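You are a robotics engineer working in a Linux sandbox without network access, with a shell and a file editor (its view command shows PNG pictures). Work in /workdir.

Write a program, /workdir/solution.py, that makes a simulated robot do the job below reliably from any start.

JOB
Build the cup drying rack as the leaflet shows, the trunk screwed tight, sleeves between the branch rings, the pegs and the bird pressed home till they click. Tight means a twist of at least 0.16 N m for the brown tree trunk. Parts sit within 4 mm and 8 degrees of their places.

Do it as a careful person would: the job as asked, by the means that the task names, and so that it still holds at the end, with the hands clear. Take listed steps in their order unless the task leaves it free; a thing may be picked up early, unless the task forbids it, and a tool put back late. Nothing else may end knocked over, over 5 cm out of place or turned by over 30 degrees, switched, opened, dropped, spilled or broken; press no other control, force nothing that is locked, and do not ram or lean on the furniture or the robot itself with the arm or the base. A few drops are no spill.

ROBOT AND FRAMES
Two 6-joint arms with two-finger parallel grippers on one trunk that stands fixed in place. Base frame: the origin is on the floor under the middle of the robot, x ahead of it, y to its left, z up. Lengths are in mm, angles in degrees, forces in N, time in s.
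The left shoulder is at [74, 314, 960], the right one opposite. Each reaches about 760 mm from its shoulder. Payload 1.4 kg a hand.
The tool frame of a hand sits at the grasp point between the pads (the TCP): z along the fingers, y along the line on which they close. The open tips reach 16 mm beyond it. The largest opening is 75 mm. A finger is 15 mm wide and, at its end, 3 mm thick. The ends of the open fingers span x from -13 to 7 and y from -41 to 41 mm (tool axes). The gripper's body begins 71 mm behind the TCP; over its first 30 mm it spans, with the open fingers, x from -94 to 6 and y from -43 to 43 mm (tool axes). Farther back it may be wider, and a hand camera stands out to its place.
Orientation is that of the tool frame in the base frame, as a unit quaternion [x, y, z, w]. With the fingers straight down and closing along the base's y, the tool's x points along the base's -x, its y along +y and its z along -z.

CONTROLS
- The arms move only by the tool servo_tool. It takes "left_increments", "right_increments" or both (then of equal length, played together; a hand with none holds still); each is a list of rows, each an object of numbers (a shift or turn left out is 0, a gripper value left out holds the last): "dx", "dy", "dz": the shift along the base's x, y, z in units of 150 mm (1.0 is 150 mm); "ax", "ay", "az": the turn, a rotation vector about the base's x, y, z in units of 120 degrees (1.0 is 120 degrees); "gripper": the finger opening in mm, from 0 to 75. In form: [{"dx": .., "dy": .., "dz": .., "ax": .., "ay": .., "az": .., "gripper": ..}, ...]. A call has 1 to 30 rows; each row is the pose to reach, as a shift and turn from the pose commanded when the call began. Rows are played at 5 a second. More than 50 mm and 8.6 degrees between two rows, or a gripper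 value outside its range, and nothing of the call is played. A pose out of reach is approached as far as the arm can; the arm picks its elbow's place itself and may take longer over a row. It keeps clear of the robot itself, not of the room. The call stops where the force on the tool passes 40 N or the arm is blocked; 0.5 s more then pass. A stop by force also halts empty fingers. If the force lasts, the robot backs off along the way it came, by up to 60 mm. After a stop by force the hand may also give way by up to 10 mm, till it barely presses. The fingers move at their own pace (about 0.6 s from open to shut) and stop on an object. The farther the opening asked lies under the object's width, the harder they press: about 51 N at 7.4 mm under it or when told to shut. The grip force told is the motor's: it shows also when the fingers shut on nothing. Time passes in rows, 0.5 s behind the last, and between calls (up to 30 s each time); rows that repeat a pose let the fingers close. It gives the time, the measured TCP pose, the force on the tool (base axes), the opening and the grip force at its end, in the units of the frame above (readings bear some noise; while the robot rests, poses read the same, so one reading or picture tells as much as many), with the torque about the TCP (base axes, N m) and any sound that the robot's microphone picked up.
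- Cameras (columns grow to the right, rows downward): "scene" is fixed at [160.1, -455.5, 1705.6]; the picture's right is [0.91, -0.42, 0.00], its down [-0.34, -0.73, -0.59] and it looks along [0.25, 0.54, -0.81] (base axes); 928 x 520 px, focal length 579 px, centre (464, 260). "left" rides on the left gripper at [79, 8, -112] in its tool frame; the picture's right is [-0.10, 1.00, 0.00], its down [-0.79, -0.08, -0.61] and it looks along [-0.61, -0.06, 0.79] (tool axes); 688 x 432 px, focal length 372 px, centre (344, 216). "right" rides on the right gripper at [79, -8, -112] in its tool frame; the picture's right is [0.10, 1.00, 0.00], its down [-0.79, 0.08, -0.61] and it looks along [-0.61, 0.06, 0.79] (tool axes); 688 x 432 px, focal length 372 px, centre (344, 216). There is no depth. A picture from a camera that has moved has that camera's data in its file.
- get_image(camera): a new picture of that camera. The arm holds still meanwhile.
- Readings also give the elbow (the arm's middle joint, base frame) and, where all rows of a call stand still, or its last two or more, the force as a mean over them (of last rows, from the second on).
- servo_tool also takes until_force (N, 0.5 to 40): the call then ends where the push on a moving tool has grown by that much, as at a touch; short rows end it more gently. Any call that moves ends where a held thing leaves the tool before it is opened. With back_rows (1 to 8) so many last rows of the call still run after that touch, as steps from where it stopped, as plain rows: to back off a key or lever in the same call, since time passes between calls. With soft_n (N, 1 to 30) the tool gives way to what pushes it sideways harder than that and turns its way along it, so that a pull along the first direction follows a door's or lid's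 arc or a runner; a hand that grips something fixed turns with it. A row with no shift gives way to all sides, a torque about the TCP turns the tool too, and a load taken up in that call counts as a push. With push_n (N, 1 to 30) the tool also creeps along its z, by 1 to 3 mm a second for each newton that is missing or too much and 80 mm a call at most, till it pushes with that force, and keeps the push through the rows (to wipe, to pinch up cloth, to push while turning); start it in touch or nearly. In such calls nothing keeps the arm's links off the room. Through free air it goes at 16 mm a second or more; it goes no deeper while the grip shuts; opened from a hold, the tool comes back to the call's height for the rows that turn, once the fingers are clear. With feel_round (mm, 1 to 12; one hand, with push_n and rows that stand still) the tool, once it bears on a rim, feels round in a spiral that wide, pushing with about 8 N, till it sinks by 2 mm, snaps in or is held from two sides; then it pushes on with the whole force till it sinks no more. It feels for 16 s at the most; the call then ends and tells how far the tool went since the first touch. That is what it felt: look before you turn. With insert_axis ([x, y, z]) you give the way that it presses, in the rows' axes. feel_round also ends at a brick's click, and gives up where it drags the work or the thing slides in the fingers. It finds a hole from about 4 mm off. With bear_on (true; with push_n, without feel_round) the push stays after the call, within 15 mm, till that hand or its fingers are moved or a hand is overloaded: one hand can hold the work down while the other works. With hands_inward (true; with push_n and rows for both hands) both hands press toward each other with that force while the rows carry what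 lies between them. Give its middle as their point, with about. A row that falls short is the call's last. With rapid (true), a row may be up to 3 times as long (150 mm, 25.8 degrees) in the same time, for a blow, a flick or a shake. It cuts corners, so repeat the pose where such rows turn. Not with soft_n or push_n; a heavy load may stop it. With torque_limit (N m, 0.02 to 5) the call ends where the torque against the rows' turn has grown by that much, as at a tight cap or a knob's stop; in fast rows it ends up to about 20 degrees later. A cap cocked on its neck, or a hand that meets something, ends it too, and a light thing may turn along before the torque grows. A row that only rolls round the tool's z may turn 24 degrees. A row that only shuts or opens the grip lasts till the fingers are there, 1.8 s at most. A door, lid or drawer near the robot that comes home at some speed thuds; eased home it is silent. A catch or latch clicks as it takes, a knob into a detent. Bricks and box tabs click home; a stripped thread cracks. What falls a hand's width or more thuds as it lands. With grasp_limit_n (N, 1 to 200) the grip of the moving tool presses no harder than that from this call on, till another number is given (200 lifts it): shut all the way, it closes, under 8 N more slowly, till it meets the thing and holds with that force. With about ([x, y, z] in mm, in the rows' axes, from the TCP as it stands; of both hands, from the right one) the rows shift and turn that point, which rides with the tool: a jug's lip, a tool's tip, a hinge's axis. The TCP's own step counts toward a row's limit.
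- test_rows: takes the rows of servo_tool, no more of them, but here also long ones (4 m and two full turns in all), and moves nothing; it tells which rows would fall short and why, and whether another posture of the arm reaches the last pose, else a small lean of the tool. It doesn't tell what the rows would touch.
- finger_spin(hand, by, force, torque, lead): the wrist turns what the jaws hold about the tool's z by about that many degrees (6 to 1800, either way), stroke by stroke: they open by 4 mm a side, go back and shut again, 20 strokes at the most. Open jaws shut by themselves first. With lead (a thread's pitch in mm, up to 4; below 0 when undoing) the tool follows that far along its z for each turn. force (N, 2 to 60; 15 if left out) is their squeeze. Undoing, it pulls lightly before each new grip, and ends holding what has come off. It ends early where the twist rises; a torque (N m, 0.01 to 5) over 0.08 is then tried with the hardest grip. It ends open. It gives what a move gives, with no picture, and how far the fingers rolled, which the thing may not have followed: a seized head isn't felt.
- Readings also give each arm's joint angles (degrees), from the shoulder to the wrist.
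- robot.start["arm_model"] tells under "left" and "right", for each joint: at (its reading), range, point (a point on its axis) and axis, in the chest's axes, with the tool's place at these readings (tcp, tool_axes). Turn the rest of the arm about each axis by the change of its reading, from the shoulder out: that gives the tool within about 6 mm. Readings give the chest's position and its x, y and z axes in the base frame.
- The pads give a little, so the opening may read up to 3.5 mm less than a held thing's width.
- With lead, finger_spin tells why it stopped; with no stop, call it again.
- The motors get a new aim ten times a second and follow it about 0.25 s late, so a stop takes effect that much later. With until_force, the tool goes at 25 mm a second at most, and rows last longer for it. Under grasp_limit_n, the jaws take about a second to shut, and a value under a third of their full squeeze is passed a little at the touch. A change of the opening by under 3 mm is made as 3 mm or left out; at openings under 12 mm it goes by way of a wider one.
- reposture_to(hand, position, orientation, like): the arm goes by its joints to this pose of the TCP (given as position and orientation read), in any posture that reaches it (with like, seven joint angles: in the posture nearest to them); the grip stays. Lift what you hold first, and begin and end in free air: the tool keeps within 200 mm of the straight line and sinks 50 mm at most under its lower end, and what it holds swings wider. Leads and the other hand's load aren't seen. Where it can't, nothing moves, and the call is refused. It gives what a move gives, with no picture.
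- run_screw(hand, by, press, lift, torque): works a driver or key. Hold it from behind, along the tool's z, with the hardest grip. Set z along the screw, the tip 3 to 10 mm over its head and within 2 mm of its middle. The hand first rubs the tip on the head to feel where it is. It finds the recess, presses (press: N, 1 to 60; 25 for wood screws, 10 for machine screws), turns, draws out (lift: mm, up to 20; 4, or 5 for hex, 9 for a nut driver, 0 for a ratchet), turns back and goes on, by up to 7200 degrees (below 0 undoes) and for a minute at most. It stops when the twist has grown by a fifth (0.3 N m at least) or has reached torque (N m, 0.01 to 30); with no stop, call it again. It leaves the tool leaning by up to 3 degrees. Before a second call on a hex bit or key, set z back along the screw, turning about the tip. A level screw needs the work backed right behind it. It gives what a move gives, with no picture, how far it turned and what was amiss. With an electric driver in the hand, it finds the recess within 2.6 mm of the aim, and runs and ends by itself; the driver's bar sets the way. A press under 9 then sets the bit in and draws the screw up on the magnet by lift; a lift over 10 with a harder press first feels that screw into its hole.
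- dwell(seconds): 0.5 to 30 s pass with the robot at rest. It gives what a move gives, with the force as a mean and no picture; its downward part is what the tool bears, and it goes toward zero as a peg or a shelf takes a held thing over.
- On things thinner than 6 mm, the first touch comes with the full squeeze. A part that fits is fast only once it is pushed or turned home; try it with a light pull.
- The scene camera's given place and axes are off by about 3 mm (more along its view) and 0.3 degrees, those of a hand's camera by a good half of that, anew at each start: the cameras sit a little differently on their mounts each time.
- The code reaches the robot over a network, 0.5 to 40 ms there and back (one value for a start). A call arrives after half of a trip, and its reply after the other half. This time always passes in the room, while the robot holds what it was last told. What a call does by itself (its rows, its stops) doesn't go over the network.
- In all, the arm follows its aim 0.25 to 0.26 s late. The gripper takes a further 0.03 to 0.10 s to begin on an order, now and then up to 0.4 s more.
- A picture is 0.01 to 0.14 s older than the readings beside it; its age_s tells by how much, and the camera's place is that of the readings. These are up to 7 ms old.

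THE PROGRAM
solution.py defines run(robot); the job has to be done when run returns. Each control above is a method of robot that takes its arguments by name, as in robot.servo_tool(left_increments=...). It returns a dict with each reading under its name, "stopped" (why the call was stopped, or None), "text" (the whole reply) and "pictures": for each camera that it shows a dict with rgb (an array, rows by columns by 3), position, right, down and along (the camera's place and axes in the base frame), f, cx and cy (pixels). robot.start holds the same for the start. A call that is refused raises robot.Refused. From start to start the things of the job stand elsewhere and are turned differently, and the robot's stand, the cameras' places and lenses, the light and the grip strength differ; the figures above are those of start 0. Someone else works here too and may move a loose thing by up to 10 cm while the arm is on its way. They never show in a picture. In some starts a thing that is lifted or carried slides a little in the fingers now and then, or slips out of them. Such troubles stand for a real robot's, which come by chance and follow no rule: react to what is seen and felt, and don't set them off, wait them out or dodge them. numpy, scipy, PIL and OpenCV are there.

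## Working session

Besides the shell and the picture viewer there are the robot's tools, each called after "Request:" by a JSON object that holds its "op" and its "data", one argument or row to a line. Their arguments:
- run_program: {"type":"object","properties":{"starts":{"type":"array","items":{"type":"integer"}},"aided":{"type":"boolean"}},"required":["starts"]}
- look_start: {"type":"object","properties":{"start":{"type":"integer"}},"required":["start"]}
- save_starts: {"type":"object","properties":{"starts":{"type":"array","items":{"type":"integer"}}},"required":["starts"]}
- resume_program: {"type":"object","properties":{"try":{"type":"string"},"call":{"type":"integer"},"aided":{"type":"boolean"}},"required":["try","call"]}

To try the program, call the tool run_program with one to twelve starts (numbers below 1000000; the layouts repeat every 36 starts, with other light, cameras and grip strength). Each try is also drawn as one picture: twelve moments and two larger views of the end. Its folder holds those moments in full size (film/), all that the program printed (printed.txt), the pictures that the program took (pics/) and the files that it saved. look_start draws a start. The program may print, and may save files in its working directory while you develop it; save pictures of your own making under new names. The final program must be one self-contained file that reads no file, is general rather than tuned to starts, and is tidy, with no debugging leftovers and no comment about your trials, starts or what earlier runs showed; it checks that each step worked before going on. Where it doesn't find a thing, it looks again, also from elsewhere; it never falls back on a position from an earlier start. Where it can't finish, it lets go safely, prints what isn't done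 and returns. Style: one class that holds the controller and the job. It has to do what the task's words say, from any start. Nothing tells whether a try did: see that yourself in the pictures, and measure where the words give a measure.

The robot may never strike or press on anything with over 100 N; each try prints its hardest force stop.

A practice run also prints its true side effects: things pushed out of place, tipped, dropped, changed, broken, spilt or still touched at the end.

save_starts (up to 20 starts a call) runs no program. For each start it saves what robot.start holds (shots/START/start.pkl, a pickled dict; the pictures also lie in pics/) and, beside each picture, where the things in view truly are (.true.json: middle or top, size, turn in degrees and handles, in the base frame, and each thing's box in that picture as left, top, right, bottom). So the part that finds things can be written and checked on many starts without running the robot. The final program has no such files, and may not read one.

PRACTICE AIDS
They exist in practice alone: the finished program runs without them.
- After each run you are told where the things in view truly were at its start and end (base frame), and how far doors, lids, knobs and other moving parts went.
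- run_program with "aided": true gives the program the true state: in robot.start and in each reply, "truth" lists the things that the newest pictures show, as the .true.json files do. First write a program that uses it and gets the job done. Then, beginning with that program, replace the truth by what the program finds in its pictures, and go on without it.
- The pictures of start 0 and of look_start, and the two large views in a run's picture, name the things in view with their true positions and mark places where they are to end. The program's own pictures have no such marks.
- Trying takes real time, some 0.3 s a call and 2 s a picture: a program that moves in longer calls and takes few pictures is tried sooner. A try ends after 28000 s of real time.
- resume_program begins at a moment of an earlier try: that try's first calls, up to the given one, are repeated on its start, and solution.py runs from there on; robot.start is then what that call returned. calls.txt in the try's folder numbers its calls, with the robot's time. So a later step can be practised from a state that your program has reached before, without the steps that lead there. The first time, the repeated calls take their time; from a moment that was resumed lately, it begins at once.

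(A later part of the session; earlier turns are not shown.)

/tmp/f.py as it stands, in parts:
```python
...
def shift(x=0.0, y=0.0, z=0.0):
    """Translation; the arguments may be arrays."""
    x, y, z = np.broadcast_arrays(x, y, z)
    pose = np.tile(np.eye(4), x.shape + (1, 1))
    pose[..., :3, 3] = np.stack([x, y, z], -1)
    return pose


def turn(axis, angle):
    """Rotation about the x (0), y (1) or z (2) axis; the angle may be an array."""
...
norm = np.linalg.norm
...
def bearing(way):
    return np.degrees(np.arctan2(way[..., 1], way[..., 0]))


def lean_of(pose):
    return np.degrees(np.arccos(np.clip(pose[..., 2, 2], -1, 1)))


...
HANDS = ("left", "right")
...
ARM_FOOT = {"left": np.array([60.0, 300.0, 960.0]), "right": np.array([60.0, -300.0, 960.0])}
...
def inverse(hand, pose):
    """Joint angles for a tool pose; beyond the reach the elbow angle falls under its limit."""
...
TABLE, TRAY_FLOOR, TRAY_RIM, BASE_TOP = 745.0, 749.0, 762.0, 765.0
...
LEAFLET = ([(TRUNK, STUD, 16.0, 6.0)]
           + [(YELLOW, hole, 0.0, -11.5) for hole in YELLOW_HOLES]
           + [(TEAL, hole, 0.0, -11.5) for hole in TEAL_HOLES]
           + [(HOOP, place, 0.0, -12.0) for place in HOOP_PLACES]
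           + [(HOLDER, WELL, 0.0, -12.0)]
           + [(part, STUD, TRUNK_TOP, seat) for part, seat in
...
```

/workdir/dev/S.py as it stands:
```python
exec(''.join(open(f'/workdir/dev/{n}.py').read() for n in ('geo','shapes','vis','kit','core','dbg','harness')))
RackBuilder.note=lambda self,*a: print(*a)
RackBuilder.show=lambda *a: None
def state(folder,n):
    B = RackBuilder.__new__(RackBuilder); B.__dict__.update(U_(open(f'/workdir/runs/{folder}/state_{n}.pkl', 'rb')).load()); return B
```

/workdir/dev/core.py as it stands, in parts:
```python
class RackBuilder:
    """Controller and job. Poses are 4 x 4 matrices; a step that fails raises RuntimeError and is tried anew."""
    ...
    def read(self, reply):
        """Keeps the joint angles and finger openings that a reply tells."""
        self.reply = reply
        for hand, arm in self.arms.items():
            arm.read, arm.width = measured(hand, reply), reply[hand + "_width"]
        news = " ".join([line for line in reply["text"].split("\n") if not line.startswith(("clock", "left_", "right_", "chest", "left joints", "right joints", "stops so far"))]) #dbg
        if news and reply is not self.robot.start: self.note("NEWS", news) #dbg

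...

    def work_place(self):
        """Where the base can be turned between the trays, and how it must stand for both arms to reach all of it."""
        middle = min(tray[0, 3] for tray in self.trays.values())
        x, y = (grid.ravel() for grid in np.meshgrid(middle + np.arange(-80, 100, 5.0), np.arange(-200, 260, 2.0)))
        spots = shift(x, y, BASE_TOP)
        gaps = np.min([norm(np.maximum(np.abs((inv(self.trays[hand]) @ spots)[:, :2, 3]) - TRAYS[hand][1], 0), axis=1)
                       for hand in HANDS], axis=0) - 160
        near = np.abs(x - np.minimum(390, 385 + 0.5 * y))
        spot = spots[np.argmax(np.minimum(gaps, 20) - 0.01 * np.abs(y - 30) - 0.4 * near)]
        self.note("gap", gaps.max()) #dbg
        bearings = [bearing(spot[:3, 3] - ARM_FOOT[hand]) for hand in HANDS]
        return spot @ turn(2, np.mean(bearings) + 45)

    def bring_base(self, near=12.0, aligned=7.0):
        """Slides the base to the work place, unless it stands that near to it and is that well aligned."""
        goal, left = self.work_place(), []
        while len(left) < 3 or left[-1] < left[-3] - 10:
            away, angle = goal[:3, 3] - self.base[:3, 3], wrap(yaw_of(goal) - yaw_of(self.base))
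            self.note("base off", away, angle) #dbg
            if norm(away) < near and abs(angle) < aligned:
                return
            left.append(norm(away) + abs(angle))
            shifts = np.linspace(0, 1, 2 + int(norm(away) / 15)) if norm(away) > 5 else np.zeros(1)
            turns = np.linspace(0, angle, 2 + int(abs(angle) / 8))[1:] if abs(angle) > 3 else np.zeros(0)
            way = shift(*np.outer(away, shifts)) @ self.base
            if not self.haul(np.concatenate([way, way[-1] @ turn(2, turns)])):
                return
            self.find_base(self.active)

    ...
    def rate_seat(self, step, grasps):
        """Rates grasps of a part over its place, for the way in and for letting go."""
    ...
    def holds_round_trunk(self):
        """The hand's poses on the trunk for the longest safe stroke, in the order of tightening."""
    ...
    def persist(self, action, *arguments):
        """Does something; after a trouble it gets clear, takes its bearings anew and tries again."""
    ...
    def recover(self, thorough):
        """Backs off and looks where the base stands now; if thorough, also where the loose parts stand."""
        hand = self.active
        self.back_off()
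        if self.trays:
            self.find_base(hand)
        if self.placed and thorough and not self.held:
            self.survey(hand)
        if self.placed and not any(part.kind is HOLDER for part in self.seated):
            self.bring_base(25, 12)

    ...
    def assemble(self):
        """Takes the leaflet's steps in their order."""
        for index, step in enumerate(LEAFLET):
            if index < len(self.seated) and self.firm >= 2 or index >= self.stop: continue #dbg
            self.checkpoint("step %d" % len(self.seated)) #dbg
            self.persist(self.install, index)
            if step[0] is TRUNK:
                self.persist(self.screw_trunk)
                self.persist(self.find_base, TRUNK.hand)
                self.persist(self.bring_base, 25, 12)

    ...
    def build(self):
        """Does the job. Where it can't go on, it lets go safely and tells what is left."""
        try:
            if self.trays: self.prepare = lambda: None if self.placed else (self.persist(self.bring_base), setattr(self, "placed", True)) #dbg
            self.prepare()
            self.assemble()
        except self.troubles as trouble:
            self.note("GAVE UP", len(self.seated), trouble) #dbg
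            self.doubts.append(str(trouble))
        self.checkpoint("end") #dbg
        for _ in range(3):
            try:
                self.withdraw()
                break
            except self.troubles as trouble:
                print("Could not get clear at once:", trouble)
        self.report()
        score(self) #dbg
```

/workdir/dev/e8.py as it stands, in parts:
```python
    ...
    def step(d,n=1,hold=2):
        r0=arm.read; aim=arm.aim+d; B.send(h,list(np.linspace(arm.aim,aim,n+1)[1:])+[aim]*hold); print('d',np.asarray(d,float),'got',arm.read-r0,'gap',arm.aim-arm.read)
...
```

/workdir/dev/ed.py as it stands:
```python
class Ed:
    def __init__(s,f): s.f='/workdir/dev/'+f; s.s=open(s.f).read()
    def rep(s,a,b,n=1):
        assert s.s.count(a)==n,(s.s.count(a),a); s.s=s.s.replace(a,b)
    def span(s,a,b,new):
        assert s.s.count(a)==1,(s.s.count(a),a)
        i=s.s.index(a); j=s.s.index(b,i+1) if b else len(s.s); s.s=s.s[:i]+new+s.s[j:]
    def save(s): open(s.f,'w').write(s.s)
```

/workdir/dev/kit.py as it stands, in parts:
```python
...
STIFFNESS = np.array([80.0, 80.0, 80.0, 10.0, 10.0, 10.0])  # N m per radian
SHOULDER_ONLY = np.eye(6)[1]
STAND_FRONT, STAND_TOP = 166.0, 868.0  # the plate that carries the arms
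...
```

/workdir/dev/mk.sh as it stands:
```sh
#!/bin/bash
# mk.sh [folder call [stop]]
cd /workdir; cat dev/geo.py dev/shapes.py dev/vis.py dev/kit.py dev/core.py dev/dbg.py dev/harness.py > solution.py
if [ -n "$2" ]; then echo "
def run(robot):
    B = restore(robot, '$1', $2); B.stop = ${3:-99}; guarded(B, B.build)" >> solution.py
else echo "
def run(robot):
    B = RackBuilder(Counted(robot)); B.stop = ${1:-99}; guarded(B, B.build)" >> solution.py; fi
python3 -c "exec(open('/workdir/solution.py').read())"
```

```bash
cd /workdir && for d in runs/053_start* runs/047_start*; do grep -B1 "CHECKPOINT step 1 " $d/log.txt | grep "base off" | sed 's/  */ /g' | cut -c1-50; done | tr '\n' ';'; echo; cat > /tmp/e4.py <<'EOF'
exec(open('dev/S.py').read())
RackBuilder.note=lambda self,*a: out.append('screw %.0f'%a[3])
cps=[int(l.split()[0]) for l in open('runs/053_start219/log.txt') if 'CHECKPOINT step' in l]
for y,xs in ((-86,(345,365,380,395,410)),(-25,(400,425,440,455,470)),(20,(460,470,480,490,500)),(70,(450,465,480,495)),(100,(430,445,460,475)),(125,(390,405,420,435))):
  for x in xs:
    out=[]
    for i in (0,1,5,9,10,12,13,14,18,19):
        B=state('053_start219',cps[i]); step=LEAFLET[i]; sort=step[0]
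        spot=shift(x,y,BASE_TOP); B.base=spot@turn(2,np.mean([bearing(spot[:3,3]-ARM_FOOT[h]) for h in HANDS])+45)
        for h in HANDS: B.trays[h]=shift(x-490,y-74)@B.trays[h]
        for p in B.loose: p.pose=shift(x-490,y-74)@p.pose
        B.far=x+180
        g,f=sort.grasps[0],sort.fits[0]
        r=B.rate_seat(step,g[f]); w=r[1]+sort.merit[0][f]-(sort.blind[0][f]>0)*(1.2+sort.blind[0][f]/30); k=w.argmax()
        j=inverse(sort.hand,B.base@shift(*step[1],step[2])@g[f][k])
        out.append('%s %.0f/t%.0f/e%.0f'%(sort.name[:2],r[0][k],180-lean_of(g[f][k]),j[2]))
        if i==1: B.holds_round_trunk()
    print(x,y,'L%.0f R%.0f'%tuple(norm((spot[:3,3]-ARM_FOOT[h])[:2]) for h in HANDS),'|'.join(out))
EOF
python3 /tmp/e4.py
```

```text
 196 base off [-1.7 -3.82 0. ] 0.4461704194883964; 233 base off [-6.62 2.29 0. ] 8.395987038237536; 185 base off [ 0.15 -8.25 0. ] 3.025809967407099; 173 base off [-3.48 -6.15 0. ] -1.958586324302245; 168 base off [ 8.08 -0.81 0. ] 9.419367205379444; 180 base off [-4.87 -6.69 0. ] -2.369330018207989; 178 base off [-1.41 -0.33 0. ] 1.939001736246837; 177 base off [-12.58 -1.47 0. ] 2.413053115335231; 206 base off [-11.04 -12.06 0. ] -1.7373218997327; 253 base off [-2.15 4.03 0. ] 3.2837633768043304; 203 base off [ 2.07 -8.22 0. ] 10.565748827894652; 220 base off [-5.35 0.35 0. ] 7.147003386167938; 211 base off [1.37 3.53 0. ] 7.140767135034906; 165 base off [-1.19 0.21 0. ] 5.462716429628756; 177 base off [-11.64 -1.48 0. ] 4.274675439428506; 176 base off [0.84 2.86 0. ] 3.379447813347923; 245 base off [0.21 1.26 0. ] -4.3213136077565935; 169 base off [ 1.31 -9.27 0. ] 3.790430341215682; 198 base off [ 1.7 -3.42 0. ] 3.015686211180764; 200 base off [-4.51 1.33 0. ] 7.7546861070222235; 168 base off [-2.66 -2.56 0. ] -2.127195030417226;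 167 base off [-3.04 -3.1 0. ] 7.433801233977704; 171 base off [-8.39 2.53 0. ] -3.28126690374296; 176 base off [ 0.65 -0.51 0. ] 5.409320008916609;
345 -86 L480 R356 tr 12/t10/e94|ye 16/t25/e62|screw 15|te 12/t25/e54|ho 5/t10/e59|ho 4/t10/e58|ho 4/t10/e52|ho 17/t10/e103|gr 9/t15/e89|pi 6/t15/e89|bi 5/t15/e89
365 -86 L492 R373 tr 12/t10/e89|ye 12/t25/e54|screw 15|te 15/t30/e60|ho 5/t10/e53|ho 4/t15/e64|ho 4/t15/e60|ho 16/t10/e98|gr 9/t15/e85|pi 6/t15/e85|bi 5/t15/e84
380 -86 L501 R385 tr 11/t10/e85|ye 15/t30/e60|screw 14|te 12/t30/e53|ho 5/t10/e46|ho 4/t15/e60|ho 4/t15/e56|ho 16/t10/e94|gr 9/t15/e81|pi 6/t15/e81|bi 5/t15/e80
395 -86 L511 R398 tr 11/t10/e81|ye 12/t30/e54|screw 15|te 15/t35/e60|ho 4/t10/e38|ho 4/t15/e55|ho 4/t15/e51|ho 16/t10/e89|gr 9/t20/e85|pi 6/t15/e77|bi 5/t15/e76
410 -86 L521 R410 tr 10/t10/e76|ye 15/t35/e60|screw 14|te 12/t35/e53|ho 0/t15/e49|ho 4/t15/e49|ho 4/t15/e46|ho 16/t10/e84|gr 9/t20/e81|pi 6/t15/e72|bi 5/t15/e72
400 -25 L470 R437 tr 12/t15/e74|ye 12/t20/e53|screw 13|te 13/t25/e56|ho 7/t5/e54|ho 4/t10/e65|ho 4/t10/e62|ho 14/t10/e74|gr 9/t20/e71|pi 5/t15/e60|bi 5/t15/e60
425 -25 L489 R457 tr 10/t15/e66|ye 12/t25/e54|screw 14|te 14/t30/e58|ho 5/t10/e56|ho 4/t10/e56|ho 4/t10/e54|ho 13/t10/e64|gr 8/t20/e63|pi 6/t20/e63|bi 4/t20/e62
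440 -25 L500 R469 tr 9/t15/e60|ye 12/t30/e59|screw 14|te 10/t30/e50|ho 5/t10/e49|ho 4/t15/e62|ho 4/t15/e61|ho 11/t10/e56|gr 7/t20/e57|pi 6/t20/e57|bi 4/t20/e57
455 -25 L512 R481 tr 8/t15/e54|ye 11/t30/e51|screw 14|te 13/t35/e56|ho 5/t10/e40|ho 4/t15/e57|ho 4/t15/e56|ho 14/t15/e61|gr 9/t25/e63|pi 6/t20/e51|bi 4/t20/e50
470 -25 L523 R494 tr 6/t15/e46|ye 12/t35/e57|screw 13|te 9/t35/e48|ho 0/t15/e48|ho 4/t15/e50|ho 4/t15/e50|ho 12/t15/e54|gr 9/t25/e57|pi 6/t25/e57|bi 4/t25/e57
460 20 L488 R512 tr 8/t20/e48|ye 11/t25/e52|screw 14|te 13/t30/e56|ho 5/t10/e57|ho 4/t10/e58|ho 4/t10/e57|ho 13/t20/e56|gr 6/t25/e46|pi 6/t25/e46|bi 4/t25/e45
470 20 L496 R520 tr 13/t25/e58|ye 12/t30/e60|screw 14|te 10/t30/e50|ho 5/t10/e52|ho 4/t10/e53|ho 4/t10/e53|ho 11/t20/e51|gr 9/t30/e56|pi 6/t30/e56|bi 4/t30/e55
480 20 L505 R528 tr 11/t25/e53|ye 12/t30/e55|screw 13|te 14/t35/e59|ho 5/t10/e47|ho 4/t15/e61|ho 4/t15/e61|ho 13/t25/e59|gr 9/t30/e52|pi 6/t30/e52|bi 4/t30/e51
490 20 L513 R536 tr 8/t25/e48|ye 10/t30/e49|screw 12|te 12/t35/e53|ho 5/t10/e40|ho 4/t15/e57|ho 4/t15/e57|ho 12/t25/e54|gr 9/t35/e60|pi 6/t30/e47|bi 4/t30/e46
500 20 L522 R544 tr 13/t30/e58|ye 12/t35/e57|screw 10|te 9/t35/e47|ho 0/t15/e50|ho 4/t15/e52|ho 4/t15/e53|ho 10/t25/e48|gr 9/t35/e56|pi 6/t35/e56|bi 4/t35/e56
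450 70 L453 R538 tr 7/t25/e46|ye 12/t20/e61|screw 11|te 15/t25/e62|ho 10/t5/e65|ho 4/t10/e75|ho 4/t10/e74|ho 12/t25/e54|gr 9/t35/e59|pi 5/t30/e45|bi 4/t30/e43
465 70 L466 R549 tr 11/t30/e54|ye 11/t20/e52|screw 8|te 12/t25/e54|ho 8/t5/e58|ho 4/t10/e70|ho 4/t10/e69|ho 9/t25/e46|gr 9/t35/e53|pi 6/t35/e53|bi 4/t35/e53
480 70 L479 R560 tr 8/t30/e47|ye 12/t25/e57|screw 1|te 15/t30/e60|ho 5/t10/e63|ho 4/t10/e64|ho 4/t10/e64|ho 9/t30/e53|gr 9/t40/e61|pi 6/t35/e46|bi 4/t35/e46
495 70 L492 R571 tr 12/t35/e55|ye 10/t25/e48|screw -4|te 11/t30/e51|ho 5/t10/e56|ho 4/t10/e57|ho 4/t10/e58|ho 8/t30/e44|gr 9/t40/e55|pi 6/t40/e55|bi 4/t40/e56
430 100 L421 R545 tr 12/t30/e56|ye 12/t20/e76|screw 8|te 15/t20/e66|ho 12/t5/e79|ho 4/t10/e87|ho 4/t10/e85|ho 10/t25/e50|gr 9/t35/e55|pi 6/t35/e55|bi 4/t35/e54
445 100 L434 R555 tr 9/t30/e50|ye 12/t20/e70|screw 2|te 13/t20/e59|ho 11/t5/e74|ho 4/t10/e82|ho 4/t10/e81|ho 9/t30/e57|gr 9/t40/e63|pi 6/t35/e49|bi 4/t35/e48
460 100 L447 R566 tr 13/t35/e58|ye 12/t20/e63|screw -3|te 10/t20/e50|ho 10/t5/e68|ho 4/t10/e78|ho 4/t10/e77|ho 9/t30/e49|gr 9/t40/e58|pi 6/t40/e58|bi 4/t40/e58
475 100 L461 R576 tr 10/t35/e51|ye 12/t20/e55|screw -5|te 13/t25/e56|ho 9/t5/e61|ho 4/t10/e72|ho 4/t10/e72|ho 6/t30/e40|gr 9/t40/e52|pi 6/t40/e52|bi 4/t40/e52
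390 125 L374 R538 tr 13/t30/e59|ye 12/t20/e94|screw 9|te 18/t20/e86|ho 14/t5/e95|ho 4/t10/e101|ho 4/t10/e99|ho 11/t25/e55|gr 9/t35/e58|pi 6/t35/e58|bi 4/t35/e56
405 125 L387 R547 tr 11/t30/e54|ye 12/t20/e89|screw 7|te 17/t20/e81|ho 14/t5/e91|ho 4/t10/e98|ho 4/t10/e96|ho 10/t25/e49|gr 9/t35/e53|pi 6/t35/e53|bi 4/t35/e52
420 125 L400 R557 tr 8/t30/e48|ye 12/t20/e84|screw 4|te 16/t20/e75|ho 13/t5/e86|ho 4/t10/e94|ho 4/t10/e92|ho 9/t30/e56|gr 9/t40/e62|pi 6/t35/e47|bi 4/t35/e46
435 125 L414 R567 tr 12/t35/e57|ye 12/t20/e78|screw -3|te 15/t20/e69|ho 13/t5/e82|ho 4/t10/e90|ho 4/t10/e88|ho 9/t30/e49|gr 9/t40/e57|pi 6/t40/e57|bi 4/t40/e57
```

```bash
cd /workdir/dev && cat > /tmp/t2.py <<'EOF'
exec(open('ed.py').read())
e=Ed('core.py')
e.span('    def work_place(self):','        x, y = (grid.ravel() for grid in np.meshgrid(middle','''    def work_place(self, turning=False):
        """Where the base has room between the trays, and how it must stand for both arms to reach all of it.

        The table goes at least as far as the trays do. So the base keeps off the table's edge by keeping level with
        them: as well as the arms' reach allows, and in any case while it is turned.
        """
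        middle = min(tray[0, 3] for tray in self.trays.values())
''')
e.rep('''        near = np.abs(x - np.minimum(390, 385 + 0.5 * y))
        spot = spots[np.argmax(np.minimum(gaps, 20) - 0.01 * np.abs(y - 30) - 0.4 * near)]
''','''        farthest = np.min([foot[0] + np.sqrt(np.maximum(WORK_REACH[hand] ** 2 - (y - foot[1]) ** 2, 0))
                           for hand, foot in ARM_FOOT.items()], axis=0)
        wish = np.maximum(np.minimum(390, 385 + 0.5 * y), np.clip(farthest, (middle - 25) * turning, middle - 15))
        spot = spots[np.argmax(np.minimum(gaps, 20) - 0.01 * np.abs(y - 30) - 0.4 * np.abs(x - wish))]
''')
e.rep('''            left.append(norm(away) + abs(angle))
''','''            left.append(norm(away) + abs(angle))
            if abs(angle) > 15:
                away = self.work_place(turning=True)[:3, 3] - self.base[:3, 3]
''')
e.rep('self.bring_base(25, 12)','self.bring_base(18, 12)')
e.rep('self.persist(self.bring_base, 25, 12)','self.persist(self.bring_base, 18, 12)')
e.save()
e=Ed('kit.py')
e.rep('''SHOULDER_ONLY =''','''WORK_REACH = {"left": 492.0, "right": 545.0}  # how far from its foot an arm can still do its share on the base
SHOULDER_ONLY =''')
e.save()
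EOF
python3 /tmp/t2.py && cd .. && dev/mk.sh 0 && sed -i 's/print(.seated., len/0 and print("seated", len/' solution.py && sed -i 's/^        self.report()$/        pass/' solution.py
```

```text
(no output)
```

Request:
{"op": "run_program", "data": {
  "starts": [1019,1011,1010,1020,1021,1025,1027,1029,1030,1009,1024,1036],
  "aided": true
}}

```text
start 1019: the program ran to its end; ended at 122 s after 51 calls; force stops 0; side effects: none; picture: runs/056_start1019/film.png
truly, at the start (base frame, mm): green rack base middle [490.0, 31.0, 763.0], turned -83.0 degrees; white plate hoop middle [456.0, 360.0, 784.0], turned -90.0 degrees; white plate hoop middle [456.0, 320.0, 784.0], turned -90.0 degrees; white plate hoop middle [456.0, 280.0, 784.0], turned -90.0 degrees; white plate hoop middle [456.0, 240.0, 784.0], turned -90.0 degrees; blue spoon holder middle [432.0, -187.0, 775.0], turned 88.0 degrees; large green branch ring middle [626.0, -207.0, 762.0], turned 88.0 degrees; brown trunk sleeve middle [492.0, -305.0, 759.0], turned 165.0 degrees; medium orange branch ring middle [525.0, -199.0, 762.0], turned 88.0 degrees; brown trunk sleeve middle [475.0, -348.0, 759.0], turned 88.0 degrees; small pink branch ring middle [548.0, -305.0, 762.0], turned -99.0 degrees; short yellow peg middle [576.0, 375.0, 780.0], turned 90.0 degrees; short yellow peg middle [576.0, 325.0, 780.0], turned 90.0 degrees; short yellow peg middle [576.0, 275.0, 780.0], turned 90.0 degrees; short yellow peg middle [576.0, 225.0, 780.0], turned 90.0 degrees; tall teal peg middle [626.0, 375.0, 803.0], turned 90.0 degrees
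truly, at the end (base frame, mm): green rack base middle [486.0, 21.0, 763.0], turned 44.0 degrees; white plate hoop middle [456.0, 360.0, 784.0], turned -90.0 degrees; white plate hoop middle [456.0, 320.0, 784.0], turned -90.0 degrees; white plate hoop middle [456.0, 280.0, 784.0], turned -90.0 degrees; white plate hoop middle [456.0, 240.0, 784.0], turned -90.0 degrees; blue spoon holder middle [432.0, -187.0, 775.0], turned 88.0 degrees; large green branch ring middle [626.0, -207.0, 762.0], turned 88.0 degrees; brown trunk sleeve middle [492.0, -305.0, 759.0], turned 165.0 degrees; medium orange branch ring middle [525.0, -199.0, 762.0], turned 88.0 degrees; brown trunk sleeve middle [475.0, -348.0, 759.0], turned 88.0 degrees; small pink branch ring middle [548.0, -305.0, 762.0], turned -99.0 degrees; short yellow peg middle [576.0, 375.0, 780.0], turned 90.0 degrees; short yellow peg middle [576.0, 325.0, 780.0], turned 90.0 degrees; short yellow peg middle [576.0, 275.0, 780.0], turned 90.0 degrees; short yellow peg middle [576.0, 225.0, 780.0], turned 90.0 degrees; tall teal peg middle [626.0, 375.0, 803.0], turned 90.0 degrees

start 1011: the program ran to its end; ended at 149 s after 66 calls; force stops 0; side effects: none; picture: runs/056_start1011/film.png
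truly, at the start (base frame, mm): green rack base middle [520.0, 72.0, 763.0], turned -149.0 degrees; white plate hoop middle [456.0, 410.0, 784.0], turned -90.0 degrees; white plate hoop middle [456.0, 370.0, 784.0], turned -90.0 degrees; white plate hoop middle [456.0, 330.0, 784.0], turned -90.0 degrees; white plate hoop middle [456.0, 290.0, 784.0], turned -90.0 degrees; blue spoon holder middle [407.0, -132.0, 775.0], turned 89.0 degrees; large green branch ring middle [602.0, -152.0, 762.0], turned 89.0 degrees; brown trunk sleeve middle [452.0, -239.0, 759.0], turned 89.0 degrees; medium orange branch ring middle [500.0, -145.0, 762.0], turned 89.0 degrees; brown trunk sleeve middle [460.0, -312.0, 759.0], turned -88.0 degrees; small pink branch ring middle [521.0, -265.0, 762.0], turned 89.0 degrees; short yellow peg middle [576.0, 425.0, 780.0], turned 90.0 degrees; short yellow peg middle [576.0, 375.0, 780.0], turned 90.0 degrees; short yellow peg middle [576.0, 325.0, 780.0], turned 90.0 degrees; short yellow peg middle [576.0, 275.0, 780.0], turned 90.0 degrees; tall teal peg middle [626.0, 425.0, 803.0], turned 90.0 degrees
truly, at the end (base frame, mm): green rack base middle [461.0, 82.0, 763.0], turned 55.0 degrees; white plate hoop middle [456.0, 290.0, 784.0], turned -90.0 degrees; blue spoon holder middle [407.0, -132.0, 775.0], turned 89.0 degrees; large green branch ring middle [602.0, -152.0, 762.0], turned 89.0 degrees; brown trunk sleeve middle [452.0, -239.0, 759.0], turned 89.0 degrees; medium orange branch ring middle [500.0, -145.0, 762.0], turned 89.0 degrees; brown trunk sleeve middle [460.0, -312.0, 759.0], turned -88.0 degrees; small pink branch ring middle [521.0, -265.0, 762.0], turned 89.0 degrees; short yellow peg middle [576.0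, 325.0, 780.0], turned 90.0 degrees; short yellow peg middle [576.0, 275.0, 780.0], turned 90.0 degrees; tall teal peg middle [626.0, 375.0, 803.0], turned 90.0 degrees; tall teal peg middle [626.0, 325.0, 803.0], turned 90.0 degrees; tall teal peg middle [626.0, 275.0, 803.0], turned 90.0 degrees; brown tree trunk middle [619.0, -292.0, 835.0], turned 89.0 degrees; red bird middle [395.0, -240.0, 766.0], turned -121.0 degrees; purple tray middle [521.0, 350.0, 753.0], turned -90.0 degrees

start 1010: the program ran to its end; ended at 154 s after 65 calls; force stops 0; side effects: none; picture: runs/056_start1010/film.png
truly, at the start (base frame, mm): green rack base middle [440.0, -49.0, 763.0], turned -179.0 degrees; white plate hoop middle [406.0, 260.0, 784.0], turned -90.0 degrees; white plate hoop middle [406.0, 220.0, 784.0], turned -90.0 degrees; white plate hoop middle [406.0, 180.0, 784.0], turned -90.0 degrees; white plate hoop middle [406.0, 140.0, 784.0], turned -90.0 degrees; blue spoon holder middle [342.0, -283.0, 775.0], turned 89.0 degrees; large green branch ring middle [537.0, -301.0, 762.0], turned 89.0 degrees; brown trunk sleeve middle [374.0, -381.0, 759.0], turned -86.0 degrees; medium orange branch ring middle [435.0, -295.0, 762.0], turned 89.0 degrees; brown trunk sleeve middle [386.0, -444.0, 759.0], turned 89.0 degrees; small pink branch ring middle [462.0, -404.0, 762.0], turned -176.0 degrees; short yellow peg middle [526.0, 275.0, 780.0], turned 90.0 degrees; short yellow peg middle [526.0, 225.0, 780.0], turned 90.0 degrees; short yellow peg middle [526.0, 175.0, 780.0], turned 90.0 degrees; short yellow peg middle [526.0, 125.0, 780.0], turned 90.0 degrees; tall teal peg middle [576.0, 275.0, 803.0], turned 90.0 degrees
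truly, at the end (base frame, mm): green rack base middle [373.0, -75.0, 763.0], turned 41.0 degrees; white plate hoop middle [406.0, 260.0, 784.0], turned -90.0 degrees; white plate hoop middle [406.0, 220.0, 784.0], turned -90.0 degrees; white plate hoop middle [406.0, 180.0, 784.0], turned -90.0 degrees; white plate hoop middle [406.0, 140.0, 784.0], turned -90.0 degrees; blue spoon holder middle [342.0, -283.0, 775.0], turned 89.0 degrees; large green branch ring middle [537.0, -301.0, 762.0], turned 89.0 degrees; brown trunk sleeve middle [374.0, -381.0, 759.0], turned -86.0 degrees; medium orange branch ring middle [435.0, -295.0, 762.0], turned 89.0 degrees; brown trunk sleeve middle [386.0, -444.0, 759.0], turned 89.0 degrees; small pink branch ring middle [462.0, -404.0, 762.0], turned -176.0 degrees; short yellow peg middle [526.0, 275.0, 780.0], turned 90.0 degrees; short yellow peg middle [526.0, 225.0, 780.0], turned 90.0 degrees; short yellow peg middle [526.0, 175.0, 780.0], turned 90.0 degrees; short yellow peg middle [526.0, 125.0, 780.0], turned 90.0 degrees; tall teal peg middle [576.0, 275.0, 803.0], turned 90.0 degrees

start 1020: the program ran to its end; ended at 171 s after 75 calls; force stops 0; side effects: none; picture: runs/056_start1020/film.png
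truly, at the start (base frame, mm): green rack base middle [524.0, 59.0, 763.0], turned 28.0 degrees; white plate hoop middle [444.0, 412.0, 784.0], turned -93.0 degrees; white plate hoop middle [442.0, 372.0, 784.0], turned -93.0 degrees; white plate hoop middle [440.0, 332.0, 784.0], turned -93.0 degrees; white plate hoop middle [438.0, 293.0, 784.0], turned -93.0 degrees; blue spoon holder middle [422.0, -156.0, 775.0], turned 93.0 degrees; large green branch ring middle [618.0, -160.0, 762.0], turned 93.0 degrees; brown trunk sleeve middle [475.0, -258.0, 759.0], turned 93.0 degrees; medium orange branch ring middle [516.0, -161.0, 762.0], turned 93.0 degrees; brown trunk sleeve middle [478.0, -313.0, 759.0], turned 93.0 degrees; small pink branch ring middle [546.0, -279.0, 762.0], turned 93.0 degrees; short yellow peg middle [564.0, 421.0, 780.0], turned 87.0 degrees; short yellow peg middle [562.0, 371.0, 780.0], turned 87.0 degrees; short yellow peg middle [559.0, 321.0, 780.0], turned 87.0 degrees; short yellow peg middle [557.0, 272.0, 780.0], turned 87.0 degrees; tall teal peg middle [614.0, 419.0, 803.0], turned 87.0 degrees
truly, at the end (base frame, mm): green rack base middle [454.0, 73.0, 763.0], turned 50.0 degrees; white plate hoop middle [438.0, 293.0, 784.0], turned -93.0 degrees; blue spoon holder middle [422.0, -156.0, 775.0], turned 93.0 degrees; large green branch ring middle [618.0, -160.0, 762.0], turned 93.0 degrees; brown trunk sleeve middle [475.0, -258.0, 759.0], turned 93.0 degrees; medium orange branch ring middle [516.0, -161.0, 762.0], turned 93.0 degrees; brown trunk sleeve middle [478.0, -313.0, 759.0], turned 93.0 degrees; small pink branch ring middle [546.0, -279.0, 762.0], turned 93.0 degrees; short yellow peg middle [562.0,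 371.0, 780.0], turned 87.0 degrees; short yellow peg middle [559.0, 321.0, 780.0], turned 87.0 degrees; short yellow peg middle [557.0, 272.0, 780.0], turned 87.0 degrees; tall teal peg middle [614.0, 419.0, 803.0], turned 87.0 degrees; tall teal peg middle [612.0, 369.0, 803.0], turned 87.0 degrees; tall teal peg middle [609.0, 319.0, 803.0], turned 87.0 degrees; tall teal peg middle [607.0, 269.0, 803.0], turned 87.0 degrees; brown tree trunk middle [646.0, -299.0, 835.0], turned 93.0 degrees

start 1021: the program ran to its end; ended at 164 s after 70 calls; force stops 0; side effects: none; picture: runs/056_start1021/film.png
truly, at the start (base frame, mm): green rack base middle [518.0, 23.0, 763.0], turned 167.0 degrees; white plate hoop middle [463.0, 353.0, 784.0], turned -90.0 degrees; white plate hoop middle [463.0, 313.0, 784.0], turned -90.0 degrees; white plate hoop middle [463.0, 273.0, 784.0], turned -90.0 degrees; white plate hoop middle [462.0, 233.0, 784.0], turned -90.0 degrees; blue spoon holder middle [395.0, -190.0, 775.0], turned 90.0 degrees; large green branch ring middle [590.0, -206.0, 762.0], turned 90.0 degrees; brown trunk sleeve middle [430.0, -290.0, 759.0], turned -65.0 degrees; medium orange branch ring middle [488.0, -201.0, 762.0], turned 90.0 degrees; brown trunk sleeve middle [441.0, -350.0, 759.0], turned 90.0 degrees; small pink branch ring middle [511.0, -321.0, 762.0], turned 90.0 degrees; short yellow peg middle [583.0, 368.0, 780.0], turned 90.0 degrees; short yellow peg middle [583.0, 318.0, 780.0], turned 90.0 degrees; short yellow peg middle [582.0, 268.0, 780.0], turned 90.0 degrees; short yellow peg middle [582.0, 218.0, 780.0], turned 90.0 degrees; tall teal peg middle [633.0, 368.0, 803.0], turned 90.0 degrees
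truly, at the end (base frame, mm): green rack base middle [469.0, 19.0, 763.0], turned 49.0 degrees; white plate hoop middle [462.0, 233.0, 784.0], turned -90.0 degrees; blue spoon holder middle [395.0, -190.0, 775.0], turned 90.0 degrees; large green branch ring middle [590.0, -206.0, 762.0], turned 90.0 degrees; brown trunk sleeve middle [430.0, -290.0, 759.0], turned -65.0 degrees; medium orange branch ring middle [488.0, -201.0, 762.0], turned 90.0 degrees; brown trunk sleeve middle [441.0, -350.0, 759.0], turned 90.0 degrees; small pink branch ring middle [511.0, -321.0, 762.0], turned 90.0 degrees; short yellow peg middle [582.0, 218.0, 780.0], turned 90.0 degrees; tall teal peg middle [632.0, 268.0, 803.0], turned 90.0 degrees; tall teal peg middle [632.0, 218.0, 803.0], turned 90.0 degrees; brown tree trunk middle [609.0, -346.0, 835.0], turned 90.0 degrees; red bird middle [385.0, -298.0, 766.0], turned -120.0 degrees; purple tray middle [528.0, 293.0, 753.0], turned -90.0 degrees; black tray middle [500.0, -266.0, 754.0], turned -90.0 degrees

start 1025: the program ran to its end; ended at 221 s after 102 calls; force stops 0; side effects: none; picture: runs/056_start1025/film.png
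truly, at the start (base frame, mm): green rack base middle [532.0, 14.0, 763.0], turned 82.0 degrees; white plate hoop middle [463.0, 390.0, 784.0], turned -99.0 degrees; white plate hoop middle [457.0, 350.0, 784.0], turned -99.0 degrees; white plate hoop middle [450.0, 311.0, 784.0], turned -99.0 degrees; white plate hoop middle [444.0, 271.0, 784.0], turned -99.0 degrees; blue spoon holder middle [411.0, -207.0, 775.0], turned 91.0 degrees; large green branch ring middle [615.0, -197.0, 762.0], turned -8.0 degrees; brown trunk sleeve middle [461.0, -311.0, 759.0], turned 91.0 degrees; medium orange branch ring middle [504.0, -215.0, 762.0], turned 91.0 degrees; brown trunk sleeve middle [462.0, -366.0, 759.0], turned 91.0 degrees; small pink branch ring middle [531.0, -334.0, 762.0], turned 91.0 degrees; short yellow peg middle [584.0, 386.0, 780.0], turned 81.0 degrees; short yellow peg middle [576.0, 336.0, 780.0], turned 81.0 degrees; short yellow peg middle [568.0, 287.0, 780.0], turned 81.0 degrees; short yellow peg middle [560.0, 238.0, 780.0], turned 81.0 degrees; tall teal peg middle [633.0, 378.0, 803.0], turned 81.0 degrees
truly, at the end (base frame, mm): green rack base middle [483.0, 25.0, 763.0], turned 49.0 degrees; white plate hoop middle [463.0, 390.0, 784.0], turned -99.0 degrees; white plate hoop middle [457.0, 350.0, 784.0], turned -99.0 degrees; white plate hoop middle [450.0, 311.0, 784.0], turned -99.0 degrees; white plate hoop middle [444.0, 271.0, 784.0], turned -99.0 degrees; blue spoon holder middle [411.0, -207.0, 775.0], turned 91.0 degrees; large green branch ring middle [615.0, -197.0, 762.0], turned -8.0 degrees; brown trunk sleeve middle [461.0, -311.0, 759.0], turned 91.0 degrees; medium orange branch ring middle [504.0, -215.0,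 762.0], turned 91.0 degrees; brown trunk sleeve middle [462.0, -366.0, 759.0], turned 91.0 degrees; small pink branch ring middle [531.0, -334.0, 762.0], turned 91.0 degrees; short yellow peg middle [584.0, 386.0, 780.0], turned 81.0 degrees; short yellow peg middle [576.0, 336.0, 780.0], turned 81.0 degrees; short yellow peg middle [568.0, 287.0, 780.0], turned 81.0 degrees; short yellow peg middle [560.0, 238.0, 780.0], turned 81.0 degrees; tall teal peg middle [633.0, 378.0, 803.0], turned 81.0 degrees

start 1027: the program ran to its end; ended at 158 s after 68 calls; force stops 0; side effects: none; picture: runs/056_start1027/film.png
truly, at the start (base frame, mm): green rack base middle [520.0, 53.0, 763.0], turned -2.0 degrees; white plate hoop middle [463.0, 434.0, 784.0], turned -97.0 degrees; white plate hoop middle [458.0, 395.0, 784.0], turned -97.0 degrees; white plate hoop middle [453.0, 355.0, 784.0], turned -97.0 degrees; white plate hoop middle [449.0, 315.0, 784.0], turned -97.0 degrees; blue spoon holder middle [425.0, -135.0, 775.0], turned 88.0 degrees; large green branch ring middle [619.0, -158.0, 762.0], turned 88.0 degrees; brown trunk sleeve middle [468.0, -242.0, 759.0], turned 88.0 degrees; medium orange branch ring middle [517.0, -149.0, 762.0], turned 88.0 degrees; brown trunk sleeve middle [466.0, -297.0, 759.0], turned 88.0 degrees; small pink branch ring middle [537.0, -270.0, 762.0], turned 88.0 degrees; short yellow peg middle [584.0, 435.0, 780.0], turned 83.0 degrees; short yellow peg middle [578.0, 385.0, 780.0], turned 83.0 degrees; short yellow peg middle [572.0, 336.0, 780.0], turned 83.0 degrees; short yellow peg middle [566.0, 286.0, 780.0], turned 83.0 degrees; tall teal peg middle [633.0, 429.0, 803.0], turned 83.0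 degrees
truly, at the end (base frame, mm): green rack base middle [444.0, 90.0, 763.0], turned 55.0 degrees; white plate hoop middle [463.0, 434.0, 784.0], turned -97.0 degrees; white plate hoop middle [458.0, 395.0, 784.0], turned -97.0 degrees; white plate hoop middle [453.0, 355.0, 784.0], turned -97.0 degrees; white plate hoop middle [449.0, 315.0, 784.0], turned -97.0 degrees; blue spoon holder middle [425.0, -135.0, 775.0], turned 88.0 degrees; large green branch ring middle [619.0, -158.0, 762.0], turned 88.0 degrees; brown trunk sleeve middle [468.0, -242.0, 759.0], turned 88.0 degrees; medium orange branch ring middle [517.0, -149.0, 762.0], turned 88.0 degrees; brown trunk sleeve middle [466.0, -297.0, 759.0], turned 88.0 degrees; small pink branch ring middle [537.0, -270.0, 762.0], turned 88.0 degrees; short yellow peg middle [584.0, 435.0, 780.0], turned 83.0 degrees; short yellow peg middle [578.0, 385.0, 780.0], turned 83.0 degrees; short yellow peg middle [572.0, 336.0, 780.0], turned 83.0 degrees; short yellow peg middle [566.0, 286.0, 780.0], turned 83.0 degrees; tall teal peg middle [633.0, 429.0, 803.0], turned 83.0 degrees

start 1029: the program ran to its end; ended at 173 s after 76 calls; force stops 0; side effects: none; picture: runs/056_start1029/film.png
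truly, at the start (base frame, mm): green rack base middle [520.0, 38.0, 763.0], turned 11.0 degrees; white plate hoop middle [456.0, 410.0, 784.0], turned -90.0 degrees; white plate hoop middle [456.0, 370.0, 784.0], turned -90.0 degrees; white plate hoop middle [456.0, 330.0, 784.0], turned -90.0 degrees; white plate hoop middle [456.0, 290.0, 784.0], turned -90.0 degrees; blue spoon holder middle [399.0, -154.0, 775.0], turned 94.0 degrees; large green branch ring middle [608.0, -143.0, 762.0], turned -111.0 degrees; brown trunk sleeve middle [452.0, -256.0, 759.0], turned 94.0 degrees; medium orange branch ring middle [492.0, -159.0, 762.0], turned 94.0 degrees; brown trunk sleeve middle [456.0, -311.0, 759.0], turned 94.0 degrees; small pink branch ring middle [524.0, -277.0, 762.0], turned 94.0 degrees; short yellow peg middle [576.0, 425.0, 780.0], turned 90.0 degrees; short yellow peg middle [576.0, 375.0, 780.0], turned 90.0 degrees; short yellow peg middle [576.0, 325.0, 780.0], turned 90.0 degrees; short yellow peg middle [576.0, 275.0, 780.0], turned 90.0 degrees; tall teal peg middle [626.0, 425.0, 803.0], turned 90.0 degrees
truly, at the end (base frame, mm): green rack base middle [473.0, 68.0, 763.0], turned 51.0 degrees; white plate hoop middle [456.0, 410.0, 784.0], turned -90.0 degrees; white plate hoop middle [456.0, 370.0, 784.0], turned -90.0 degrees; white plate hoop middle [456.0, 290.0, 784.0], turned -90.0 degrees; blue spoon holder middle [399.0, -154.0, 775.0], turned 94.0 degrees; large green branch ring middle [608.0, -143.0, 762.0], turned -111.0 degrees; brown trunk sleeve middle [452.0, -256.0, 759.0], turned 94.0 degrees; medium orange branch ring middle [492.0, -159.0, 762.0], turned 94.0 degrees; brown trunk sleeve middle [456.0, -311.0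, 759.0], turned 94.0 degrees; small pink branch ring middle [524.0, -277.0, 762.0], turned 94.0 degrees; short yellow peg middle [576.0, 425.0, 780.0], turned 90.0 degrees; short yellow peg middle [576.0, 375.0, 780.0], turned 90.0 degrees; short yellow peg middle [576.0, 325.0, 780.0], turned 90.0 degrees; short yellow peg middle [576.0, 275.0, 780.0], turned 90.0 degrees; tall teal peg middle [626.0, 425.0, 803.0], turned 90.0 degrees; tall teal peg middle [626.0, 375.0, 803.0], turned 90.0 degrees

start 1030: the program ran to its end; ended at 177 s after 79 calls; force stops 0; side effects: none; picture: runs/056_start1030/film.png
truly, at the start (base frame, mm): green rack base middle [515.0, 90.0, 763.0], turned 167.0 degrees; white plate hoop middle [456.0, 410.0, 784.0], turned -90.0 degrees; white plate hoop middle [456.0, 370.0, 784.0], turned -90.0 degrees; white plate hoop middle [456.0, 330.0, 784.0], turned -90.0 degrees; white plate hoop middle [456.0, 290.0, 784.0], turned -90.0 degrees; blue spoon holder middle [401.0, -111.0, 775.0], turned 92.0 degrees; large green branch ring middle [596.0, -120.0, 762.0], turned 92.0 degrees; brown trunk sleeve middle [451.0, -214.0, 759.0], turned 92.0 degrees; medium orange branch ring middle [494.0, -118.0, 762.0], turned 92.0 degrees; brown trunk sleeve middle [463.0, -283.0, 759.0], turned 158.0 degrees; small pink branch ring middle [522.0, -237.0, 762.0], turned 92.0 degrees; short yellow peg middle [576.0, 425.0, 780.0], turned 90.0 degrees; short yellow peg middle [576.0, 375.0, 780.0], turned 90.0 degrees; short yellow peg middle [576.0, 325.0, 780.0], turned 90.0 degrees; short yellow peg middle [576.0, 275.0, 780.0], turned 90.0 degrees; tall teal peg middle [626.0, 425.0, 803.0], turned 90.0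 degrees
truly, at the end (base frame, mm): green rack base middle [460.0, 91.0, 763.0], turned 57.0 degrees; white plate hoop middle [458.0, 418.0, 784.0], turned -91.0 degrees; white plate hoop middle [458.0, 378.0, 784.0], turned -91.0 degrees; white plate hoop middle [457.0, 338.0, 784.0], turned -91.0 degrees; white plate hoop middle [457.0, 298.0, 784.0], turned -91.0 degrees; blue spoon holder middle [400.0, -117.0, 775.0], turned 92.0 degrees; large green branch ring middle [595.0, -125.0, 762.0], turned 92.0 degrees; brown trunk sleeve middle [450.0, -220.0, 759.0], turned 92.0 degrees; medium orange branch ring middle [493.0, -124.0, 762.0], turned 92.0 degrees; brown trunk sleeve middle [463.0, -289.0, 759.0], turned 159.0 degrees; small pink branch ring middle [521.0, -243.0, 762.0], turned 92.0 degrees; short yellow peg middle [579.0, 431.0, 780.0], turned 89.0 degrees; short yellow peg middle [578.0, 381.0, 780.0], turned 89.0 degrees; short yellow peg middle [577.0, 331.0, 780.0], turned 89.0 degrees; short yellow peg middle [576.0, 281.0, 780.0], turned 89.0 degrees; tall teal peg middle [629.0, 430.0, 803.0], turned 89.0 degrees

start 1009: the program ran to its end; ended at 128 s after 54 calls; force stops 0; side effects: none; picture: runs/056_start1009/film.png
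truly, at the start (base frame, mm): green rack base middle [507.0, -27.0, 763.0], turned -96.0 degrees; white plate hoop middle [406.0, 327.0, 784.0], turned -94.0 degrees; white plate hoop middle [404.0, 287.0, 784.0], turned -94.0 degrees; white plate hoop middle [401.0, 247.0, 784.0], turned -94.0 degrees; white plate hoop middle [398.0, 207.0, 784.0], turned -94.0 degrees; blue spoon holder middle [352.0, -236.0, 775.0], turned 88.0 degrees; large green branch ring middle [546.0, -259.0, 762.0], turned 88.0 degrees; brown trunk sleeve middle [395.0, -343.0, 759.0], turned 88.0 degrees; medium orange branch ring middle [444.0, -250.0, 762.0], turned 88.0 degrees; brown trunk sleeve middle [392.0, -398.0, 759.0], turned 88.0 degrees; small pink branch ring middle [463.0, -371.0, 762.0], turned 88.0 degrees; short yellow peg middle [527.0, 333.0, 780.0], turned 86.0 degrees; short yellow peg middle [524.0, 283.0, 780.0], turned 86.0 degrees; short yellow peg middle [520.0, 233.0, 780.0], turned 86.0 degrees; short yellow peg middle [516.0, 183.0, 780.0], turned 86.0 degrees; tall teal peg middle [577.0, 329.0, 803.0], turned 86.0 degrees
truly, at the end (base frame, mm): green rack base middle [419.0, -23.0, 763.0], turned 41.0 degrees; white plate hoop middle [406.0, 327.0, 784.0], turned -94.0 degrees; white plate hoop middle [404.0, 287.0, 784.0], turned -94.0 degrees; white plate hoop middle [401.0, 247.0, 784.0], turned -94.0 degrees; white plate hoop middle [398.0, 207.0, 784.0], turned -94.0 degrees; blue spoon holder middle [352.0, -236.0, 775.0], turned 88.0 degrees; large green branch ring middle [546.0, -259.0, 762.0], turned 88.0 degrees; brown trunk sleeve middle [395.0, -343.0, 759.0], turned 88.0 degrees; medium orange branch ring middle [444.0, -250.0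, 762.0], turned 88.0 degrees; brown trunk sleeve middle [392.0, -398.0, 759.0], turned 88.0 degrees; small pink branch ring middle [463.0, -371.0, 762.0], turned 88.0 degrees; short yellow peg middle [527.0, 333.0, 780.0], turned 86.0 degrees; short yellow peg middle [524.0, 283.0, 780.0], turned 86.0 degrees; short yellow peg middle [520.0, 233.0, 780.0], turned 86.0 degrees; short yellow peg middle [516.0, 183.0, 780.0], turned 86.0 degrees; tall teal peg middle [577.0, 329.0, 803.0], turned 86.0 degrees

start 1024: the program ran to its end; ended at 142 s after 57 calls; force stops 0; side effects: none; picture: runs/056_start1024/film.png
truly, at the start (base frame, mm): green rack base middle [416.0, -79.0, 763.0], turned -146.0 degrees; white plate hoop middle [351.0, 257.0, 784.0], turned -90.0 degrees; white plate hoop middle [350.0, 217.0, 784.0], turned -90.0 degrees; white plate hoop middle [350.0, 177.0, 784.0], turned -90.0 degrees; white plate hoop middle [350.0, 137.0, 784.0], turned -90.0 degrees; blue spoon holder middle [319.0, -300.0, 775.0], turned 90.0 degrees; large green branch ring middle [528.0, -326.0, 762.0], turned 171.0 degrees; brown trunk sleeve middle [366.0, -405.0, 759.0], turned 90.0 degrees; medium orange branch ring middle [412.0, -310.0, 762.0], turned 90.0 degrees; brown trunk sleeve middle [366.0, -460.0, 759.0], turned 90.0 degrees; small pink branch ring middle [436.0, -430.0, 762.0], turned 90.0 degrees; short yellow peg middle [471.0, 272.0, 780.0], turned 90.0 degrees; short yellow peg middle [470.0, 222.0, 780.0], turned 90.0 degrees; short yellow peg middle [470.0, 172.0, 780.0], turned 90.0 degrees; short yellow peg middle [470.0, 122.0, 780.0], turned 90.0 degrees; tall teal peg middle [521.0, 272.0, 803.0], turned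 90.0 degrees
truly, at the end (base frame, mm): green rack base middle [383.0, -79.0, 763.0], turned 42.0 degrees; white plate hoop middle [351.0, 257.0, 784.0], turned -90.0 degrees; white plate hoop middle [350.0, 217.0, 784.0], turned -90.0 degrees; white plate hoop middle [350.0, 177.0, 784.0], turned -90.0 degrees; white plate hoop middle [350.0, 137.0, 784.0], turned -90.0 degrees; blue spoon holder middle [319.0, -300.0, 775.0], turned 90.0 degrees; large green branch ring middle [528.0, -326.0, 762.0], turned 171.0 degrees; brown trunk sleeve middle [366.0, -405.0, 759.0], turned 90.0 degrees; medium orange branch ring middle [412.0, -310.0, 762.0], turned 90.0 degrees; brown trunk sleeve middle [366.0, -460.0, 759.0], turned 90.0 degrees; small pink branch ring middle [436.0, -430.0, 762.0], turned 90.0 degrees; short yellow peg middle [471.0, 272.0, 780.0], turned 90.0 degrees; short yellow peg middle [470.0, 222.0, 780.0], turned 90.0 degrees; short yellow peg middle [470.0, 172.0, 780.0], turned 90.0 degrees; short yellow peg middle [470.0, 122.0, 780.0], turned 90.0 degrees; tall teal peg middle [521.0, 272.0, 803.0], turned 90.0 degrees

start 1036: the program ran to its end; ended at 154 s after 64 calls; force stops 0; side effects: none; picture: runs/056_start1036/film.png
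truly, at the start (base frame, mm): green rack base middle [403.0, 115.0, 763.0], turned -75.0 degrees; white plate hoop middle [405.0, 473.0, 784.0], turned -93.0 degrees; white plate hoop middle [403.0, 433.0, 784.0], turned -93.0 degrees; white plate hoop middle [400.0, 393.0, 784.0], turned -93.0 degrees; white plate hoop middle [398.0, 353.0, 784.0], turned -93.0 degrees; blue spoon holder middle [366.0, -95.0, 775.0], turned 90.0 degrees; large green branch ring middle [561.0, -110.0, 762.0], turned 90.0 degrees; brown trunk sleeve middle [413.0, -200.0, 759.0], turned 90.0 degrees; medium orange branch ring middle [459.0, -105.0, 762.0], turned 90.0 degrees; brown trunk sleeve middle [413.0, -255.0, 759.0], turned 90.0 degrees; small pink branch ring middle [473.0, -206.0, 762.0], turned -151.0 degrees; short yellow peg middle [525.0, 482.0, 780.0], turned 87.0 degrees; short yellow peg middle [523.0, 432.0, 780.0], turned 87.0 degrees; short yellow peg middle [520.0, 382.0, 780.0], turned 87.0 degrees; short yellow peg middle [517.0, 332.0, 780.0], turned 87.0 degrees; tall teal peg middle [575.0, 479.0, 803.0], turned 87.0 degrees
truly, at the end (base frame, mm): green rack base middle [400.0, 130.0, 763.0], turned 54.0 degrees; white plate hoop middle [405.0, 473.0, 784.0], turned -93.0 degrees; white plate hoop middle [403.0, 433.0, 784.0], turned -93.0 degrees; white plate hoop middle [400.0, 393.0, 784.0], turned -93.0 degrees; white plate hoop middle [398.0, 353.0, 784.0], turned -93.0 degrees; blue spoon holder middle [366.0, -95.0, 775.0], turned 90.0 degrees; large green branch ring middle [561.0, -110.0, 762.0], turned 90.0 degrees; brown trunk sleeve middle [413.0, -200.0, 759.0], turned 90.0 degrees; medium orange branch ring middle [459.0, -105.0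, 762.0], turned 90.0 degrees; brown trunk sleeve middle [413.0, -255.0, 759.0], turned 90.0 degrees; small pink branch ring middle [473.0, -206.0, 762.0], turned -151.0 degrees; short yellow peg middle [525.0, 482.0, 780.0], turned 87.0 degrees; short yellow peg middle [523.0, 432.0, 780.0], turned 87.0 degrees; short yellow peg middle [520.0, 382.0, 780.0], turned 87.0 degrees; short yellow peg middle [517.0, 332.0, 780.0], turned 87.0 degrees; tall teal peg middle [575.0, 479.0, 803.0], turned 87.0 degrees
```

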